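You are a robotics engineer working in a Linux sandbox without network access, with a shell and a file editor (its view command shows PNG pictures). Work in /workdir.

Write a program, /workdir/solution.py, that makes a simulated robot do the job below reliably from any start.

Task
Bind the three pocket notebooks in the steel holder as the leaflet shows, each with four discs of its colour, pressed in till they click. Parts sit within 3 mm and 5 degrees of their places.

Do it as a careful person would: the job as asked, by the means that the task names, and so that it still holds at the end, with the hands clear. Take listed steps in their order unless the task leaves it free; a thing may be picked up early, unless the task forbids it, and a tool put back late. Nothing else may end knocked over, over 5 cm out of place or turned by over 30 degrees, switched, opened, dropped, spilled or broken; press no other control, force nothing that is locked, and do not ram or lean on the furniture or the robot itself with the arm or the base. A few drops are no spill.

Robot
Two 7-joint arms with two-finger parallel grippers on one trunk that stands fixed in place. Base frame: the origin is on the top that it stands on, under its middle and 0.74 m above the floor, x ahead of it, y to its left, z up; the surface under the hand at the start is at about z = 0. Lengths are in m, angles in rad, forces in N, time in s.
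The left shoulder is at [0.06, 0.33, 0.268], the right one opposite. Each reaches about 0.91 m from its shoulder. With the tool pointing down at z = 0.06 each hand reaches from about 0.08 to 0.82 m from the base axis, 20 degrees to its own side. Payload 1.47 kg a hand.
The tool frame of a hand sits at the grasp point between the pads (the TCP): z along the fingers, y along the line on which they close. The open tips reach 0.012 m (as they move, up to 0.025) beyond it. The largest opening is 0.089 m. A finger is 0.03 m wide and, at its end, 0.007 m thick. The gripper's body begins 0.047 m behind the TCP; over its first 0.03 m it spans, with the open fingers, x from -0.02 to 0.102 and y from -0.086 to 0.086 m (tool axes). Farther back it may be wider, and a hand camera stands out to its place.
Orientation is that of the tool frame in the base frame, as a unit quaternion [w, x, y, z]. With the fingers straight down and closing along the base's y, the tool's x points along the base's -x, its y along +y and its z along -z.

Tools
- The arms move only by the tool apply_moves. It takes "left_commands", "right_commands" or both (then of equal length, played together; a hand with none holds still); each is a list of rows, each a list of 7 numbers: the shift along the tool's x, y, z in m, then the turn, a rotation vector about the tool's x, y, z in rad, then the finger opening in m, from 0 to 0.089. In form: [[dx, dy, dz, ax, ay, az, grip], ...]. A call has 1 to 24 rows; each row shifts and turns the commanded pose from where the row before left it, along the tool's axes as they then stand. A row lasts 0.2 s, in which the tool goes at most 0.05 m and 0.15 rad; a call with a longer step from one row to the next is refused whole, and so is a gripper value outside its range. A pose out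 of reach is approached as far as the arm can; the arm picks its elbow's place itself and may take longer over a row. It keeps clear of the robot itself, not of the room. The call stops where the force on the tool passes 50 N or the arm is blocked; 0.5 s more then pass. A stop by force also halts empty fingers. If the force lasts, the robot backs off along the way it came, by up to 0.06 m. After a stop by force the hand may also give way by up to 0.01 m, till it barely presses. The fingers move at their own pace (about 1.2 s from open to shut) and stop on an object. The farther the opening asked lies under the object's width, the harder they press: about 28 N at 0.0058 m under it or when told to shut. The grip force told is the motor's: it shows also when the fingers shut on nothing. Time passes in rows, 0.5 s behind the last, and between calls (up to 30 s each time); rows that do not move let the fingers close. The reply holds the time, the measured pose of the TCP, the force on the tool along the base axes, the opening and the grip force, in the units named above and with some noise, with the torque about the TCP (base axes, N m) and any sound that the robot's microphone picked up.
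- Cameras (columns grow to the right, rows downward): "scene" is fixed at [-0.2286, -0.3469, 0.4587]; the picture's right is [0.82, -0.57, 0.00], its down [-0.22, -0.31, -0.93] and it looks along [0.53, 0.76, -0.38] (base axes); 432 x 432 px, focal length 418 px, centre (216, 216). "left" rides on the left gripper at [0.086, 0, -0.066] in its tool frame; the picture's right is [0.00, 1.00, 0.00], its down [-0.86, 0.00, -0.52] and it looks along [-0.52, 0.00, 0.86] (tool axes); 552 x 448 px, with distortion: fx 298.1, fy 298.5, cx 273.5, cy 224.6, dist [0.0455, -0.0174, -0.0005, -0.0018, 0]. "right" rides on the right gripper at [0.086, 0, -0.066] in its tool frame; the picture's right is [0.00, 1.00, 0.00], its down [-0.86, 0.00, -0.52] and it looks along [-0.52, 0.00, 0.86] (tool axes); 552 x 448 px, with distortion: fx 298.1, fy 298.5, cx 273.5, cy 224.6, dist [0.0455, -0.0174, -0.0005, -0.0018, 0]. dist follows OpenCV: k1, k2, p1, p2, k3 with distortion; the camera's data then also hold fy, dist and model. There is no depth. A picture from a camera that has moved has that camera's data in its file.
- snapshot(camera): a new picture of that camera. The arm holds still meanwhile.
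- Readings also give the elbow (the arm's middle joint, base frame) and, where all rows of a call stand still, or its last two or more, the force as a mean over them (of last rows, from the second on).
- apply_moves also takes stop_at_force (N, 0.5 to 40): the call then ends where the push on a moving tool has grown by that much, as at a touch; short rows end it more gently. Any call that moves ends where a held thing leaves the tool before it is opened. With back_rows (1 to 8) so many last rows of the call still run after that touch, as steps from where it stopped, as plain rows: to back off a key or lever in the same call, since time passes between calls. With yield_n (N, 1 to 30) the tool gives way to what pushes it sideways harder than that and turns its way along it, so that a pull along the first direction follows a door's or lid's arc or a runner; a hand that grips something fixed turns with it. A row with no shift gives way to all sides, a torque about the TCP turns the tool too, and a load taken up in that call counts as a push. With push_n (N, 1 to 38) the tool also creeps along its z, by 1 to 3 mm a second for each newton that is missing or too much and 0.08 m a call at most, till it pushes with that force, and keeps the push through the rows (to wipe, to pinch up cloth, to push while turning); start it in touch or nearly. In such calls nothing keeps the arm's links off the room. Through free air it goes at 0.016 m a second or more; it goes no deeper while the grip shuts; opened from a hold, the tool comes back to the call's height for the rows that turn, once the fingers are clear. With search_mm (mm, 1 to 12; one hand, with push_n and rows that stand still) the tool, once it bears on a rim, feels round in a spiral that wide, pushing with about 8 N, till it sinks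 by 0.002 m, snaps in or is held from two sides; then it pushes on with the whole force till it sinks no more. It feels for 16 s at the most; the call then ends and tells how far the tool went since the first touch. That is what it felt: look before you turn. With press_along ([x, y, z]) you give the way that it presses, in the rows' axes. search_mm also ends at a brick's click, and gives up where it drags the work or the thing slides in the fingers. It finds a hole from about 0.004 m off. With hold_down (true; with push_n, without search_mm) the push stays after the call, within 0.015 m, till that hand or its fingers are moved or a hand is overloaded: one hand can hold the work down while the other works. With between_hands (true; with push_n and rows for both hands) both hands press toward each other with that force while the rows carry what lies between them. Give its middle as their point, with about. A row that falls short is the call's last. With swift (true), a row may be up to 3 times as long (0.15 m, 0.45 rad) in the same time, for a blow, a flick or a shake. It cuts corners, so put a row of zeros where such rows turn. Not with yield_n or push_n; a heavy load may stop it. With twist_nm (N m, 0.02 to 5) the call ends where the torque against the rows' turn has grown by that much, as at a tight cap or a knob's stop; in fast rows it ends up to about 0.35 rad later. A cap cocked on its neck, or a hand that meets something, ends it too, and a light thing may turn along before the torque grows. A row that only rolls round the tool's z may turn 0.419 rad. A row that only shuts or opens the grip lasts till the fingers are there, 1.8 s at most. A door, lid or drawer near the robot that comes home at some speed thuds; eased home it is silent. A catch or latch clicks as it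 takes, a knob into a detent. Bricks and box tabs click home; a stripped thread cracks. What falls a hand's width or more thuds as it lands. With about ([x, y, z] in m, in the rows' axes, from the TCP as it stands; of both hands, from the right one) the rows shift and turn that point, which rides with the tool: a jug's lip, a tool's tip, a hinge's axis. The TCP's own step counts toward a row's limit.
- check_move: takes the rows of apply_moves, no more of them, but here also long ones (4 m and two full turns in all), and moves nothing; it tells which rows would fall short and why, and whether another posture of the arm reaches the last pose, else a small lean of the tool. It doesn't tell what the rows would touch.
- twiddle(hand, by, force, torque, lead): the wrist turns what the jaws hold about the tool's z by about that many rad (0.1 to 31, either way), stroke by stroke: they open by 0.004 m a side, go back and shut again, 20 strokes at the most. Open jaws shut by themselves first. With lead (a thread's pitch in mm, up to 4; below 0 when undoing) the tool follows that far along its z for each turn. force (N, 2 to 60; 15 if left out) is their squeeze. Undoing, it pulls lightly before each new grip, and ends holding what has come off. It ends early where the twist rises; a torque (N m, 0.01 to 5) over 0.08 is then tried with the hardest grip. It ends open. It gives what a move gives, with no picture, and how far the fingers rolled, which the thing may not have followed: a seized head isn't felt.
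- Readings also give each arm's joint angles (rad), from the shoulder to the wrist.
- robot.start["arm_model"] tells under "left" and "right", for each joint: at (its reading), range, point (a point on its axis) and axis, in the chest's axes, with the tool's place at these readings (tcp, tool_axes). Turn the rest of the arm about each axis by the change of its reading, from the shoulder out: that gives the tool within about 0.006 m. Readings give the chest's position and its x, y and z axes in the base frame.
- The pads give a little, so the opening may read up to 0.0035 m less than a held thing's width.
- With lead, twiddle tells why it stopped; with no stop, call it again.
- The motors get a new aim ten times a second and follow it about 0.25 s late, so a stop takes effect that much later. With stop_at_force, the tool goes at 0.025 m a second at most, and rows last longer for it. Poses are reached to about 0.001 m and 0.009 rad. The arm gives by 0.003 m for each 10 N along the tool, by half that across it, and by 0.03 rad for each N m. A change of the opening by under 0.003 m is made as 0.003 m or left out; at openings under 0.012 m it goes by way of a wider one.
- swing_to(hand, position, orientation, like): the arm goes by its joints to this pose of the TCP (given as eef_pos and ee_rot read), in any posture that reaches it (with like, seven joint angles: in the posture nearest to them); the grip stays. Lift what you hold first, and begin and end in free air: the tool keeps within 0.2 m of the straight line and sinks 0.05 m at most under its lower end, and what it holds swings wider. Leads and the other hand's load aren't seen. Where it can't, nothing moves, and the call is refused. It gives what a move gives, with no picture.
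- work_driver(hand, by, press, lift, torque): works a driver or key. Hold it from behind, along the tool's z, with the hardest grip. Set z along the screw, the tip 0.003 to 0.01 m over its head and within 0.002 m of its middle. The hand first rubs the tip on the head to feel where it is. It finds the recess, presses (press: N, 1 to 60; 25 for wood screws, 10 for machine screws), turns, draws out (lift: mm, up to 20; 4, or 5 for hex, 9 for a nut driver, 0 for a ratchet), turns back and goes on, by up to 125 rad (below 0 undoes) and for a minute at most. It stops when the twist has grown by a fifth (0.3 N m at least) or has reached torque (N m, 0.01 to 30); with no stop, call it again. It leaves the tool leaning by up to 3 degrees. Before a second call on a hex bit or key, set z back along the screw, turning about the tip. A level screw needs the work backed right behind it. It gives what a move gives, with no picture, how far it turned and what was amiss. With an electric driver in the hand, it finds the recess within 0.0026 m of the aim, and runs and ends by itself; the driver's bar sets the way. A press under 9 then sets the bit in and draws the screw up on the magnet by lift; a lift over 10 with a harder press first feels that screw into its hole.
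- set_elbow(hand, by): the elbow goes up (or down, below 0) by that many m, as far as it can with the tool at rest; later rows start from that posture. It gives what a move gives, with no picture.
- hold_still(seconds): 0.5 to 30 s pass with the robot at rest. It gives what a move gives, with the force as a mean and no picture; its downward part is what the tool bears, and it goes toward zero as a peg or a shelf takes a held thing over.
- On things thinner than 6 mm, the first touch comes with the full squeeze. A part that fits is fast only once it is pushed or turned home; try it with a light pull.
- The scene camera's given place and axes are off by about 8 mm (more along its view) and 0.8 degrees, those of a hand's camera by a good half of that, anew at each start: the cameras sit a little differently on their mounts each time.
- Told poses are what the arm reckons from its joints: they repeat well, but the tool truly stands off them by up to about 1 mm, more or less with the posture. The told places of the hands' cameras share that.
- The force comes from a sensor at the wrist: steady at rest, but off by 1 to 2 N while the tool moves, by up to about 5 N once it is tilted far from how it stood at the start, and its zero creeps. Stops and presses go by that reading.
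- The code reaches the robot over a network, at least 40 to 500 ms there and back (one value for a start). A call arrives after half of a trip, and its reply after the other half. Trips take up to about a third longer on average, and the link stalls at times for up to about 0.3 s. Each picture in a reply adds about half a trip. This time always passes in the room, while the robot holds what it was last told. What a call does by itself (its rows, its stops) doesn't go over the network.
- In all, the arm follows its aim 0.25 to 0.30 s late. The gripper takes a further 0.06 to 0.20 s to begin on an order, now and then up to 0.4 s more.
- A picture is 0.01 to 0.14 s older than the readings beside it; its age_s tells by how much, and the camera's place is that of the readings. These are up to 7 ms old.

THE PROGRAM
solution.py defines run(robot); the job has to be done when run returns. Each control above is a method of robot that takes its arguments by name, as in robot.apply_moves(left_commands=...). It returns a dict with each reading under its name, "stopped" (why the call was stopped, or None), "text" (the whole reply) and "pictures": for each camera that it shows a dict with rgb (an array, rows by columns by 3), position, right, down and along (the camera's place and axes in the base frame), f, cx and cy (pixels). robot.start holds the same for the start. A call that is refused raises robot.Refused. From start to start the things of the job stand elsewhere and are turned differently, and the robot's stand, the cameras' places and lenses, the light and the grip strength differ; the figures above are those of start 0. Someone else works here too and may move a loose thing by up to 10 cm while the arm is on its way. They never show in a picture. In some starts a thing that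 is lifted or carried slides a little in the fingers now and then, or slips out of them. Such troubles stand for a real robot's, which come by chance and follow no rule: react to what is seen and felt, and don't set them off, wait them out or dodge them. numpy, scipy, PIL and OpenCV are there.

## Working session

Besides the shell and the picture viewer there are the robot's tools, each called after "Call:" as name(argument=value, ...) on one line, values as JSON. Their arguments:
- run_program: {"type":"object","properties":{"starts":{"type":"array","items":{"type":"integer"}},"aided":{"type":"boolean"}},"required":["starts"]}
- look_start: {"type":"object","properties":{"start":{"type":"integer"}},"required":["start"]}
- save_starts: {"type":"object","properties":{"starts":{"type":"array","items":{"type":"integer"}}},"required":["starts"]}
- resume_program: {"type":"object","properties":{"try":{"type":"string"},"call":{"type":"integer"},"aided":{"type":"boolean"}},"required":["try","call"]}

Start 0 reads:
clock: 0.0
left_eef_pos: [0.3737, 0.5205, 0.3448]
left_ee_rot: [0.0, 0.0, 1.0, 0.0]
left_force: [0.0, 0.0, 0.0]
left_wrist_torque: [0.0, 0.0, 0.0]
left_opening: 0.0888
left_finger_force: 0.0
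left_joint angles: [-1.061, -0.417, 0.408, 2.075, 0.162, 1.454, 2.436]
left_elbow: [0.042, 0.2551, 0.5549]
right_eef_pos: [0.3884, 0.0472, 0.3526]
right_ee_rot: [0.0, 0.001, 1.0, 0.001]
right_force: [0.0, 0.0, 0.0]
right_wrist_torque: [0.0, 0.0, 0.0]
right_opening: 0.0888
right_finger_force: 0.0
right_joint angles: [0.789, 0.08, 0.068, 1.59, -0.003, 1.471, -2.283]
right_elbow: [0.111, -0.2741, 0.5559]
chest position: [-0.0, -0.0002, 0.268]
chest axes: [[1.0, 0.0, 0.0], [0.0, 1.0, 0.0], [0.0, 0.0, 1.0]]
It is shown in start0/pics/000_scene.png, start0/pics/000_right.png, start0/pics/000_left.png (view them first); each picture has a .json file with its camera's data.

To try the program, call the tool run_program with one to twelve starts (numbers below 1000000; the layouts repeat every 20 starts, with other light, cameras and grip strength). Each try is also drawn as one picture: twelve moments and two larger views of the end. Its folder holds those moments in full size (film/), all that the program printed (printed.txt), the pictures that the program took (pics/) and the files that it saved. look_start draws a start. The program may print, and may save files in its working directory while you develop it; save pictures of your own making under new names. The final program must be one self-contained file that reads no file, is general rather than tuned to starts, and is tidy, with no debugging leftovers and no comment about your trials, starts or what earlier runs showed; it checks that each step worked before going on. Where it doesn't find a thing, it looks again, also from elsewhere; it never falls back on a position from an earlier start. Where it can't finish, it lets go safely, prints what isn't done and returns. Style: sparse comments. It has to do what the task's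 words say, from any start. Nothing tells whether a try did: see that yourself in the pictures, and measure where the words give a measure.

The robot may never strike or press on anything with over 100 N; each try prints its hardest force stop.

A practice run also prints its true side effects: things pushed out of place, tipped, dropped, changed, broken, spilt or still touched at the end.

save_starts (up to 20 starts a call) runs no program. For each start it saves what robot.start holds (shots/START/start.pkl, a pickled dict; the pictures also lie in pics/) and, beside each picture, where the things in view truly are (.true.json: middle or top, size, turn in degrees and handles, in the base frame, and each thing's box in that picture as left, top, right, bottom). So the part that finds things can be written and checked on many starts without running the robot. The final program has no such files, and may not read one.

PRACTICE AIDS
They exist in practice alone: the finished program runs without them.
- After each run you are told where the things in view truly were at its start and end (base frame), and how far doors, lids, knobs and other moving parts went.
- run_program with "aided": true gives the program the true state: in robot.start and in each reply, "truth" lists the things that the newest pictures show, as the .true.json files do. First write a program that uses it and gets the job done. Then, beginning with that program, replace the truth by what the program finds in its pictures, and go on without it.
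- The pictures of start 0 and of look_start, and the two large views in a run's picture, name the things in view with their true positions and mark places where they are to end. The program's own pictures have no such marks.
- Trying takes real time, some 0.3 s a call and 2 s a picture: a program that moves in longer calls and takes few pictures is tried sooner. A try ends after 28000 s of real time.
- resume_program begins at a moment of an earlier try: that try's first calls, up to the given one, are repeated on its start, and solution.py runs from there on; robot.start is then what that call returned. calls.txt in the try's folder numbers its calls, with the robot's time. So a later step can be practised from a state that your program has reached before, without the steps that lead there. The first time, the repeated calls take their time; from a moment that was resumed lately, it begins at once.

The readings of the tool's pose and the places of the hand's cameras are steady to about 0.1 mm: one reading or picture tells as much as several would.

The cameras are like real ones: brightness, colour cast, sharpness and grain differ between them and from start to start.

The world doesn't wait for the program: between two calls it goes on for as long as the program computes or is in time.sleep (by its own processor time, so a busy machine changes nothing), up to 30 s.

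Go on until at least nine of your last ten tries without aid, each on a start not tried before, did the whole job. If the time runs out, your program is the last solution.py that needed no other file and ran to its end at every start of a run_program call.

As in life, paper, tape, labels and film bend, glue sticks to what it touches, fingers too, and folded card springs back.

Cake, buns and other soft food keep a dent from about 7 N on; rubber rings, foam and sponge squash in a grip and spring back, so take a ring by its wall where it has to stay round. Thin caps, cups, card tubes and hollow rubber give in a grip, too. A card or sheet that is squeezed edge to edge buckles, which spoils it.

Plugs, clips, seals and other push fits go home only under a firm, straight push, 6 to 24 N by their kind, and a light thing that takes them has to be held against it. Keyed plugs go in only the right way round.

```bash
cd /workdir; ls -laR . | head -50; cat start0/pics/*.json; nproc; python3 -V
```

```text
.:
total 16
drwxr-xr-x  4 agent agent 4096 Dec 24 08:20 .
drwxr-xr-x 22 root  root  4096 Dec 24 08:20 ..
drwxr-xr-x  2 agent agent 4096 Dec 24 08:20 pics
drwxr-xr-x  3 agent agent 4096 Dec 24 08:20 start0

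./pics:
total 8
drwxr-xr-x 2 agent agent 4096 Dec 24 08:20 .
drwxr-xr-x 4 agent agent 4096 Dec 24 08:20 ..

./start0:
total 12
drwxr-xr-x 3 agent agent 4096 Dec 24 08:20 .
drwxr-xr-x 4 agent agent 4096 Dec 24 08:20 ..
drwxr-xr-x 2 agent agent 4096 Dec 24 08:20 pics

./start0/pics:
total 984
drwxr-xr-x 2 agent agent   4096 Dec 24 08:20 .
drwxr-xr-x 3 agent agent   4096 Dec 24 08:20 ..
-rw-r--r-- 1 agent agent    277 Jan  1  1970 000_left.json
-rw-r--r-- 1 agent agent 338328 Jan  1  1970 000_left.png
-rw-r--r-- 1 agent agent    274 Jan  1  1970 000_right.json
-rw-r--r-- 1 agent agent 349765 Jan  1  1970 000_right.png
-rw-r--r-- 1 agent agent    199 Jan  1  1970 000_scene.json
-rw-r--r-- 1 agent agent 293089 Jan  1  1970 000_scene.png
{"position": [0.2878, 0.5206, 0.4114], "right": [-0.0006, 1.0, -0.0011], "down": [0.8564, 0.0011, 0.5164], "along": [0.5164, -0.0006, -0.8564], "f": 298.1, "cx": 273.5, "cy": 224.6, "fy": 298.5, "dist": [0.0455, -0.0174, -0.0005, -0.0018, 0], "model": "radial", "age_s": 0.023}{"position": [0.3012, 0.0473, 0.4192], "right": [0.0009, 1.0, -0.0], "down": [0.8567, -0.0008, 0.5159], "along": [0.5158, -0.0004, -0.8567], "f": 298.1, "cx": 273.5, "cy": 224.6, "fy": 298.5, "dist": [0.0455, -0.0174, -0.0005, -0.0018, 0], "model": "radial", "age_s": 0.024}{"position": [-0.2286, -0.3469, 0.4587], "right": [0.8184, -0.5747, 0.0], "down": [-0.216, -0.3076, -0.9267], "along": [0.5326, 0.7583, -0.3759], "f": 417.6, "cx": 216.0, "cy": 216.0, "age_s": 0.085}2
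Python 3.13.15
```

View /workdir/start0/pics/000_scene.png

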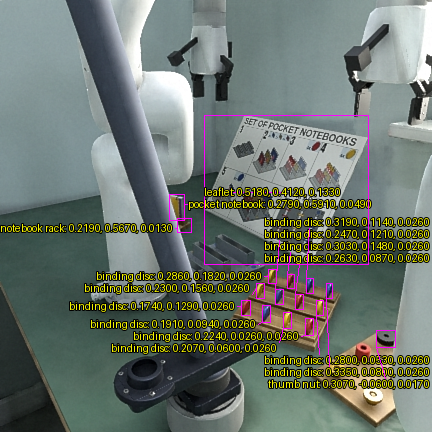

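View /workdir/start0/pics/000_right.png

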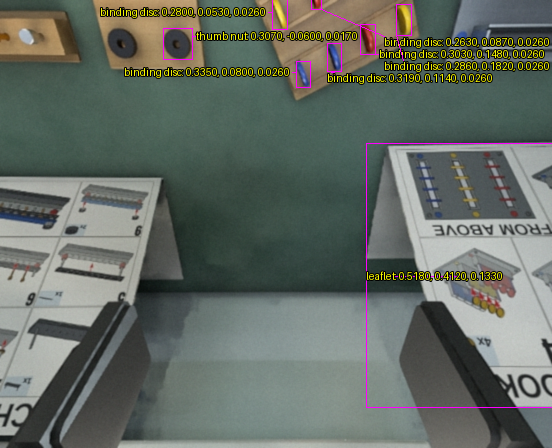

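View /workdir/start0/pics/000_left.png

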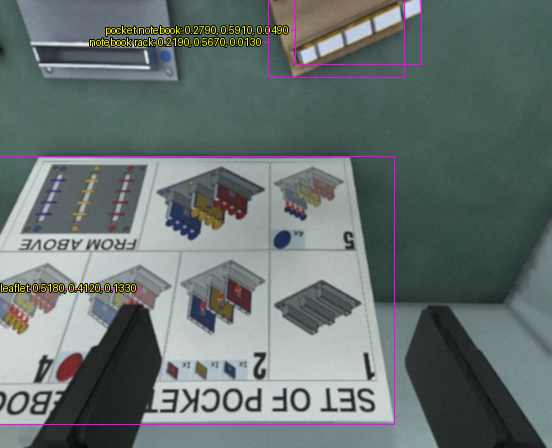

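Call:
save_starts(starts=[0,1,2,3,4,5,6,7,8,9,10,11,12,13,14,15,16,17,18,19])

```text
shots/0: start.pkl, pics/000_scene.true.json, pics/000_right.true.json, pics/000_left.true.json
shots/1: start.pkl, pics/000_scene.true.json, pics/000_right.true.json, pics/000_left.true.json
shots/2: start.pkl, pics/000_scene.true.json, pics/000_right.true.json, pics/000_left.true.json
shots/3: start.pkl, pics/000_scene.true.json, pics/000_right.true.json, pics/000_left.true.json
shots/4: start.pkl, pics/000_scene.true.json, pics/000_right.true.json, pics/000_left.true.json
shots/5: start.pkl, pics/000_scene.true.json, pics/000_right.true.json, pics/000_left.true.json
shots/6: start.pkl, pics/000_scene.true.json, pics/000_right.true.json, pics/000_left.true.json
shots/7: start.pkl, pics/000_scene.true.json, pics/000_right.true.json, pics/000_left.true.json
shots/8: start.pkl, pics/000_scene.true.json, pics/000_right.true.json, pics/000_left.true.json
shots/9: start.pkl, pics/000_scene.true.json, pics/000_right.true.json, pics/000_left.true.json
shots/10: start.pkl, pics/000_scene.true.json, pics/000_right.true.json, pics/000_left.true.json
shots/11: start.pkl, pics/000_scene.true.json, pics/000_right.true.json, pics/000_left.true.json
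shots/12: start.pkl, pics/000_scene.true.json, pics/000_right.true.json, pics/000_left.true.json
shots/13: start.pkl, pics/000_scene.true.json, pics/000_right.true.json, pics/000_left.true.json
shots/14: start.pkl, pics/000_scene.true.json, pics/000_right.true.json, pics/000_left.true.json
shots/15: start.pkl, pics/000_scene.true.json, pics/000_right.true.json, pics/000_left.true.json
shots/16: start.pkl, pics/000_scene.true.json, pics/000_right.true.json, pics/000_left.true.json
shots/17: start.pkl, pics/000_scene.true.json, pics/000_right.true.json, pics/000_left.true.json
shots/18: start.pkl, pics/000_scene.true.json, pics/000_right.true.json, pics/000_left.true.json
shots/19: start.pkl, pics/000_scene.true.json, pics/000_right.true.json, pics/000_left.true.json
```

Call:
look_start(start=1)

```text
clock: 0.0
left_eef_pos: [0.4104, 0.4918, 0.3163]
left_ee_rot: [0.0, 0.0, 1.0, -0.001]
left_force: [0.0, 0.0, 0.0]
left_wrist_torque: [0.0, 0.0, 0.0]
left_opening: 0.089
left_finger_force: 0.1
left_joint angles: [-1.218, -0.412, 0.646, 2.1, 0.25, 1.384, 2.48]
left_elbow: [0.0621, 0.2449, 0.5529]
right_eef_pos: [0.3883, 0.0507, 0.2831]
right_ee_rot: [0.001, 0.0, 1.0, 0.0]
right_force: [0.0, 0.0, 0.0]
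right_wrist_torque: [0.0, 0.0, 0.0]
right_opening: 0.089
right_finger_force: 0.0
right_joint angles: [0.752, 0.082, 0.112, 1.785, -0.01, 1.274, -2.274]
right_elbow: [0.112, -0.2741, 0.5559]
chest position: [0.0001, 0.0, 0.2679]
chest axes: [[1.0, 0.0, 0.0], [0.0, 1.0, 0.0], [0.0, 0.0, 1.0]]
pictures: runs/002_start1/pics/000_scene.png, runs/002_start1/pics/000_right.png, runs/002_start1/pics/000_left.png
```

```bash
cd /workdir; for f in shots/0/pics/*.true.json; do echo $f; python3 -c "
import json,sys
d=json.load(open('$f'))
if isinstance(d,dict):
  for k,v in d.items():
    if isinstance(v,list):
      print(k)
      for x in v: print('  ',x)
    else: print(k,v)
else:
  for x in d: print(x)
"; done; python3 -c "
import pickle
d=pickle.load(open('shots/0/start.pkl','rb'))
for k,v in d.items():
  if k!='pictures': print(k,v)
for k,v in d['pictures'].items():
  print(k,{a:(b if a!='rgb' else b.shape) for a,b in v.items()})
"; pip list 2>/dev/null
```

```text
shots/0/pics/000_left.true.json
time_s 0.0
things
   {'name': 'pocket notebook', 'centre': [0.279, 0.591, 0.049], 'size': [0.105, 0.011, 0.074], 'yaw': -68.0, 'tilt': 0, 'foot_top_z': [0.012, 0.086], 'box': [295, -3, 421, 64]}
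   {'name': 'binding disc', 'centre': [0.174, 0.129, 0.026], 'size': [0.005, 0.028, 0.028], 'yaw': -64.0, 'tilt': 6, 'foot_top_z': [0.011, 0.041]}
   {'name': 'binding disc', 'centre': [0.224, 0.026, 0.026], 'size': [0.005, 0.028, 0.028], 'yaw': -64.0, 'tilt': 6, 'foot_top_z': [0.011, 0.041]}
   {'name': 'binding disc', 'centre': [0.263, 0.087, 0.026], 'size': [0.005, 0.028, 0.028], 'yaw': -64.0, 'tilt': 6, 'foot_top_z': [0.011, 0.041]}
   {'name': 'binding disc', 'centre': [0.303, 0.148, 0.026], 'size': [0.005, 0.028, 0.028], 'yaw': -64.0, 'tilt': 6, 'foot_top_z': [0.011, 0.041]}
   {'name': 'binding disc', 'centre': [0.207, 0.06, 0.026], 'size': [0.005, 0.028, 0.028], 'yaw': -64.0, 'tilt': 6, 'foot_top_z': [0.011, 0.041]}
   {'name': 'binding disc', 'centre': [0.23, 0.156, 0.026], 'size': [0.005, 0.028, 0.028], 'yaw': -64.0, 'tilt': 6, 'foot_top_z': [0.011, 0.041]}
   {'name': 'binding disc', 'centre': [0.28, 0.053, 0.026], 'size': [0.005, 0.028, 0.028], 'yaw': -64.0, 'tilt': 6, 'foot_top_z': [0.011, 0.041]}
   {'name': 'binding disc', 'centre': [0.286, 0.182, 0.026], 'size': [0.005, 0.028, 0.028], 'yaw': -64.0, 'tilt': 6, 'foot_top_z': [0.011, 0.041]}
   {'name': 'binding disc', 'centre': [0.191, 0.094, 0.026], 'size': [0.005, 0.028, 0.028], 'yaw': -64.0, 'tilt': 6, 'foot_top_z': [0.011, 0.041]}
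   {'name': 'binding disc', 'centre': [0.247, 0.121, 0.026], 'size': [0.005, 0.028, 0.028], 'yaw': -64.0, 'tilt': 6, 'foot_top_z': [0.011, 0.041]}
   {'name': 'binding disc', 'centre': [0.319, 0.114, 0.026], 'size': [0.005, 0.028, 0.028], 'yaw': -64.0, 'tilt': 6, 'foot_top_z': [0.011, 0.041]}
   {'name': 'binding disc', 'centre': [0.335, 0.08, 0.026], 'size': [0.005, 0.028, 0.028], 'yaw': -64.0, 'tilt': 6, 'foot_top_z': [0.011, 0.041]}
   {'name': 'leaflet', 'centre': [0.518, 0.412, 0.133], 'size': [0.42, 0.193, 0.265], 'yaw': -89.0, 'tilt': 0, 'foot_top_z': [0.0, 0.265], 'box': [-10, 156, 394, 424]}
   {'name': 'thumb nut', 'centre': [0.307, -0.06, 0.017], 'size': [0.028, 0.028, 0.014], 'yaw': 90.0, 'tilt': 0, 'foot_top_z': [0.01, 0.024]}
   {'name': 'notebook rack', 'centre': [0.219, 0.567, 0.013], 'size': [0.128, 0.17, 0.026], 'yaw': -68.0, 'tilt': 0, 'foot_top_z': [0.0, 0.026], 'box': [268, -4, 404, 77]}
shots/0/pics/000_right.true.json
time_s 0.0
things
   {'name': 'pocket notebook', 'centre': [0.279, 0.591, 0.049], 'size': [0.105, 0.011, 0.074], 'yaw': -68.0, 'tilt': 0, 'foot_top_z': [0.012, 0.086]}
   {'name': 'binding disc', 'centre': [0.174, 0.129, 0.026], 'size': [0.005, 0.028, 0.028], 'yaw': -64.0, 'tilt': 6, 'foot_top_z': [0.011, 0.041]}
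   {'name': 'binding disc', 'centre': [0.224, 0.026, 0.026], 'size': [0.005, 0.028, 0.028], 'yaw': -64.0, 'tilt': 6, 'foot_top_z': [0.011, 0.041]}
   {'name': 'binding disc', 'centre': [0.263, 0.087, 0.026], 'size': [0.005, 0.028, 0.028], 'yaw': -64.0, 'tilt': 6, 'foot_top_z': [0.011, 0.041], 'box': [311, -3, 321, 9]}
   {'name': 'binding disc', 'centre': [0.303, 0.148, 0.026], 'size': [0.005, 0.028, 0.028], 'yaw': -64.0, 'tilt': 6, 'foot_top_z': [0.011, 0.041], 'box': [360, 24, 375, 54]}
   {'name': 'binding disc', 'centre': [0.207, 0.06, 0.026], 'size': [0.005, 0.028, 0.028], 'yaw': -64.0, 'tilt': 6, 'foot_top_z': [0.011, 0.041]}
   {'name': 'binding disc', 'centre': [0.23, 0.156, 0.026], 'size': [0.005, 0.028, 0.028], 'yaw': -64.0, 'tilt': 6, 'foot_top_z': [0.011, 0.041]}
   {'name': 'binding disc', 'centre': [0.28, 0.053, 0.026], 'size': [0.005, 0.028, 0.028], 'yaw': -64.0, 'tilt': 6, 'foot_top_z': [0.011, 0.041], 'box': [272, -3, 287, 29]}
   {'name': 'binding disc', 'centre': [0.286, 0.182, 0.026], 'size': [0.005, 0.028, 0.028], 'yaw': -64.0, 'tilt': 6, 'foot_top_z': [0.011, 0.041], 'box': [396, 4, 411, 35]}
   {'name': 'binding disc', 'centre': [0.191, 0.094, 0.026], 'size': [0.005, 0.028, 0.028], 'yaw': -64.0, 'tilt': 6, 'foot_top_z': [0.011, 0.041]}
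   {'name': 'binding disc', 'centre': [0.247, 0.121, 0.026], 'size': [0.005, 0.028, 0.028], 'yaw': -64.0, 'tilt': 6, 'foot_top_z': [0.011, 0.041]}
   {'name': 'binding disc', 'centre': [0.319, 0.114, 0.026], 'size': [0.005, 0.028, 0.028], 'yaw': -64.0, 'tilt': 6, 'foot_top_z': [0.011, 0.041], 'box': [327, 43, 341, 71]}
   {'name': 'binding disc', 'centre': [0.335, 0.08, 0.026], 'size': [0.005, 0.028, 0.028], 'yaw': -64.0, 'tilt': 6, 'foot_top_z': [0.011, 0.041], 'box': [296, 61, 310, 87]}
   {'name': 'leaflet', 'centre': [0.518, 0.412, 0.133], 'size': [0.42, 0.193, 0.265], 'yaw': -89.0, 'tilt': 0, 'foot_top_z': [0.0, 0.265], 'box': [366, 143, 554, 407]}
   {'name': 'thumb nut', 'centre': [0.307, -0.06, 0.017], 'size': [0.028, 0.028, 0.014], 'yaw': 90.0, 'tilt': 0, 'foot_top_z': [0.01, 0.024], 'box': [163, 28, 192, 59]}
   {'name': 'notebook rack', 'centre': [0.219, 0.567, 0.013], 'size': [0.128, 0.17, 0.026], 'yaw': -68.0, 'tilt': 0, 'foot_top_z': [0.0, 0.026]}
shots/0/pics/000_scene.true.json
time_s 0.0
things
   {'name': 'pocket notebook', 'centre': [0.279, 0.591, 0.049], 'size': [0.105, 0.011, 0.074], 'yaw': -68.0, 'tilt': 0, 'foot_top_z': [0.012, 0.086], 'box': [169, 194, 184, 220]}
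   {'name': 'binding disc', 'centre': [0.174, 0.129, 0.026], 'size': [0.005, 0.028, 0.028], 'yaw': -64.0, 'tilt': 6, 'foot_top_z': [0.011, 0.041], 'box': [241, 300, 250, 315]}
   {'name': 'binding disc', 'centre': [0.224, 0.026, 0.026], 'size': [0.005, 0.028, 0.028], 'yaw': -64.0, 'tilt': 6, 'foot_top_z': [0.011, 0.041], 'box': [305, 318, 313, 335]}
   {'name': 'binding disc', 'centre': [0.263, 0.087, 0.026], 'size': [0.005, 0.028, 0.028], 'yaw': -64.0, 'tilt': 6, 'foot_top_z': [0.011, 0.041], 'box': [295, 294, 303, 309]}
   {'name': 'binding disc', 'centre': [0.303, 0.148, 0.026], 'size': [0.005, 0.028, 0.028], 'yaw': -64.0, 'tilt': 6, 'foot_top_z': [0.011, 0.041], 'box': [287, 274, 294, 288]}
   {'name': 'binding disc', 'centre': [0.207, 0.06, 0.026], 'size': [0.005, 0.028, 0.028], 'yaw': -64.0, 'tilt': 6, 'foot_top_z': [0.011, 0.041], 'box': [283, 312, 291, 328]}
   {'name': 'binding disc', 'centre': [0.23, 0.156, 0.026], 'size': [0.005, 0.028, 0.028], 'yaw': -64.0, 'tilt': 6, 'foot_top_z': [0.011, 0.041], 'box': [256, 283, 264, 298]}
   {'name': 'binding disc', 'centre': [0.28, 0.053, 0.026], 'size': [0.005, 0.028, 0.028], 'yaw': -64.0, 'tilt': 6, 'foot_top_z': [0.011, 0.041], 'box': [316, 300, 323, 315]}
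   {'name': 'binding disc', 'centre': [0.286, 0.182, 0.026], 'size': [0.005, 0.028, 0.028], 'yaw': -64.0, 'tilt': 6, 'foot_top_z': [0.011, 0.041], 'box': [268, 269, 276, 283]}
   {'name': 'binding disc', 'centre': [0.191, 0.094, 0.026], 'size': [0.005, 0.028, 0.028], 'yaw': -64.0, 'tilt': 6, 'foot_top_z': [0.011, 0.041], 'box': [262, 305, 270, 322]}
   {'name': 'binding disc', 'centre': [0.247, 0.121, 0.026], 'size': [0.005, 0.028, 0.028], 'yaw': -64.0, 'tilt': 6, 'foot_top_z': [0.011, 0.041], 'box': [275, 289, 283, 304]}
   {'name': 'binding disc', 'centre': [0.319, 0.114, 0.026], 'size': [0.005, 0.028, 0.028], 'yaw': -64.0, 'tilt': 6, 'foot_top_z': [0.011, 0.041], 'box': [306, 278, 313, 293]}
   {'name': 'binding disc', 'centre': [0.335, 0.08, 0.026], 'size': [0.005, 0.028, 0.028], 'yaw': -64.0, 'tilt': 6, 'foot_top_z': [0.011, 0.041], 'box': [326, 283, 332, 298]}
   {'name': 'leaflet', 'centre': [0.518, 0.412, 0.133], 'size': [0.42, 0.193, 0.265], 'yaw': -89.0, 'tilt': 0, 'foot_top_z': [0.0, 0.265], 'box': [204, 115, 368, 264]}
   {'name': 'thumb nut', 'centre': [0.307, -0.06, 0.017], 'size': [0.028, 0.028, 0.014], 'yaw': 90.0, 'tilt': 0, 'foot_top_z': [0.01, 0.024], 'box': [376, 330, 395, 347]}
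   {'name': 'notebook rack', 'centre': [0.219, 0.567, 0.013], 'size': [0.128, 0.17, 0.026], 'yaw': -68.0, 'tilt': 0, 'foot_top_z': [0.0, 0.026], 'box': [177, 218, 191, 232]}
stopped None
text clock: 0.0
left_eef_pos: [0.3737, 0.5205, 0.3448]
left_ee_rot: [0.0, 0.0, 1.0, 0.0]
left_force: [0.0, 0.0, 0.0]
left_wrist_torque: [0.0, 0.0, 0.0]
left_opening: 0.0888
left_finger_force: 0.0
left_joint angles: [-1.061, -0.417, 0.408, 2.075, 0.162, 1.454, 2.436]
left_elbow: [0.042, 0.2551, 0.5549]
right_eef_pos: [0.3884, 0.0472, 0.3526]
right_ee_rot: [0.0, 0.001, 1.0, 0.001]
right_force: [0.0, 0.0, 0.0]
right_wrist_torque: [0.0, 0.0, 0.0]
right_opening: 0.0888
right_finger_force: 0.0
right_joint angles: [0.789, 0.08, 0.068, 1.59, -0.003, 1.471, -2.283]
right_elbow: [0.111, -0.2741, 0.5559]
chest position: [-0.0, -0.0002, 0.268]
chest axes: [[1.0, 0.0, 0.0], [0.0, 1.0, 0.0], [0.0, 0.0, 1.0]]
clock 0.0
left_eef_pos [0.3737, 0.5205, 0.3448]
left_ee_rot [0.0, 0.0, 1.0, 0.0]
left_force [0.0, 0.0, 0.0]
left_wrist_torque [0.0, 0.0, 0.0]
left_opening 0.0888
left_finger_force 0.0
left_joint angles [-1.061, -0.417, 0.408, 2.075, 0.162, 1.454, 2.436]
left_elbow [0.042, 0.2551, 0.5549]
right_eef_pos [0.3884, 0.0472, 0.3526]
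right_ee_rot [0.0, 0.001, 1.0, 0.001]
right_force [0.0, 0.0, 0.0]
right_wrist_torque [0.0, 0.0, 0.0]
right_opening 0.0888
right_finger_force 0.0
right_joint angles [0.789, 0.08, 0.068, 1.59, -0.003, 1.471, -2.283]
right_elbow [0.111, -0.2741, 0.5559]
chest position [-0.0, -0.0002, 0.268]
chest axes [[1.0, 0.0, 0.0], [0.0, 1.0, 0.0], [0.0, 0.0, 1.0]]
arm_model {'left': {'at': [-1.06151, -0.41678, 0.40788, 2.07485, 0.16214, 1.45421, 2.43718], 'range': [[-3.05433, 3.05433], [-2.02458, 2.05949], [-3.05433, 3.05433], [-0.05236, 3.15905], [-3.05433, 3.05433], [-1.65806, 3.10669], [-3.05433, 3.05433]], 'point': [[0.06, 0.33, 0.0], [0.06, 0.33, 0.0], [0.0022, 0.2264, 0.2679], [0.0418, 0.2548, 0.2875], [0.3159, 0.4712, 0.3236], [0.3159, 0.4712, 0.3236], [0.3738, 0.5205, 0.2267]], 'axis': [[0.0, 0.0, -1.0], [-0.8731, 0.4875, 0.0], [0.1974, 0.3535, -0.9144], [-0.6247, 0.7641, 0.1606], [-0.7569, -0.6432, 0.1162], [-0.6475, 0.762, 0.0003], [0.0001, -0.0003, 1.0]], 'slides': [False, False, False, False, False, False, False], 'tcp': [0.3738, 0.5205, 0.0769], 'tool_axes': [[-1.0, 0.0001, 0.0001], [0.0001, 1.0, 0.0003], [-0.0001, 0.0003, -1.0]]}, 'right': {'at': [0.78959, 0.07941, 0.06789, 1.58965, -0.00401, 1.47219, -2.28254], 'range': [[-3.05433, 3.05433], [-2.02458, 2.05949], [-3.05433, 3.05433], [-0.05236, 3.15905], [-3.05433, 3.05433], [-1.65806, 3.10669], [-3.05433, 3.05433]], 'point': [[0.06, -0.33, 0.0], [0.06, -0.33, 0.0], [0.0764, -0.3135, 0.2921], [0.1106, -0.2739, 0.288], [0.3389, -0.0106, 0.3315], [0.3389, -0.0106, 0.3315], [0.3885, 0.047, 0.2346]], 'axis': [[0.0, 0.0, 1.0], [-0.71, 0.7042, 0.0], [0.0559, 0.0563, 0.9968], [-0.756, 0.6546, 0.0054], [0.651, 0.7527, -0.098], [-0.7562, 0.6543, 0.0014], [-0.0007, 0.0013, -1.0]], 'slides': [False, False, False, False, False, False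, False], 'tcp': [0.3884, 0.0472, 0.0848], 'tool_axes': [[-1.0, 0.0015, 0.0007], [0.0015, 1.0, 0.0013], [-0.0007, 0.0013, -1.0]]}}
scene {'position': array([-0.2286, -0.3469,  0.4587]), 'right': array([ 0.8184, -0.5747,  0.    ]), 'down': array([-0.216 , -0.3076, -0.9267]), 'along': array([ 0.5326,  0.7583, -0.3759]), 'f': 417.6, 'cx': 216.0, 'cy': 216.0, 'age_s': 0.085, 'rgb': (432, 432, 3)}
right {'position': array([0.3012, 0.0473, 0.4192]), 'right': array([ 9.e-04,  1.e+00, -0.e+00]), 'down': array([ 8.567e-01, -8.000e-04,  5.159e-01]), 'along': array([ 5.158e-01, -4.000e-04, -8.567e-01]), 'f': 298.1, 'cx': 273.5, 'cy': 224.6, 'fy': 298.5, 'dist': array([ 0.0455, -0.0174, -0.0005, -0.0018,  0.    ]), 'model': 'radial', 'age_s': 0.024, 'rgb': (448, 552, 3)}
left {'position': array([0.2878, 0.5206, 0.4114]), 'right': array([-6.0e-04,  1.0e+00, -1.1e-03]), 'down': array([0.8564, 0.0011, 0.5164]), 'along': array([ 5.164e-01, -6.000e-04, -8.564e-01]), 'f': 298.1, 'cx': 273.5, 'cy': 224.6, 'fy': 298.5, 'dist': array([ 0.0455, -0.0174, -0.0005, -0.0018,  0.    ]), 'model': 'radial', 'age_s': 0.023, 'rgb': (448, 552, 3)}
```

```bash
cd /workdir; mkdir -p tmp; python3 -c "
import pickle,numpy as np,cv2
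for cam in ['scene','left','right']:
  ims=[]
  for s in range(20):
    d=pickle.load(open(f'shots/{s}/start.pkl','rb'))
    im=d['pictures'][cam]['rgb'][:,:,::-1].copy()
    cv2.putText(im,str(s),(5,25),0,1,(0,0,255),2)
    ims.append(im)
  cv2.imwrite(f'tmp/all_{cam}.png',np.vstack([np.hstack(ims[i:i+5]) for i in range(0,20,5)]))
"
```

```text
(no output)
```

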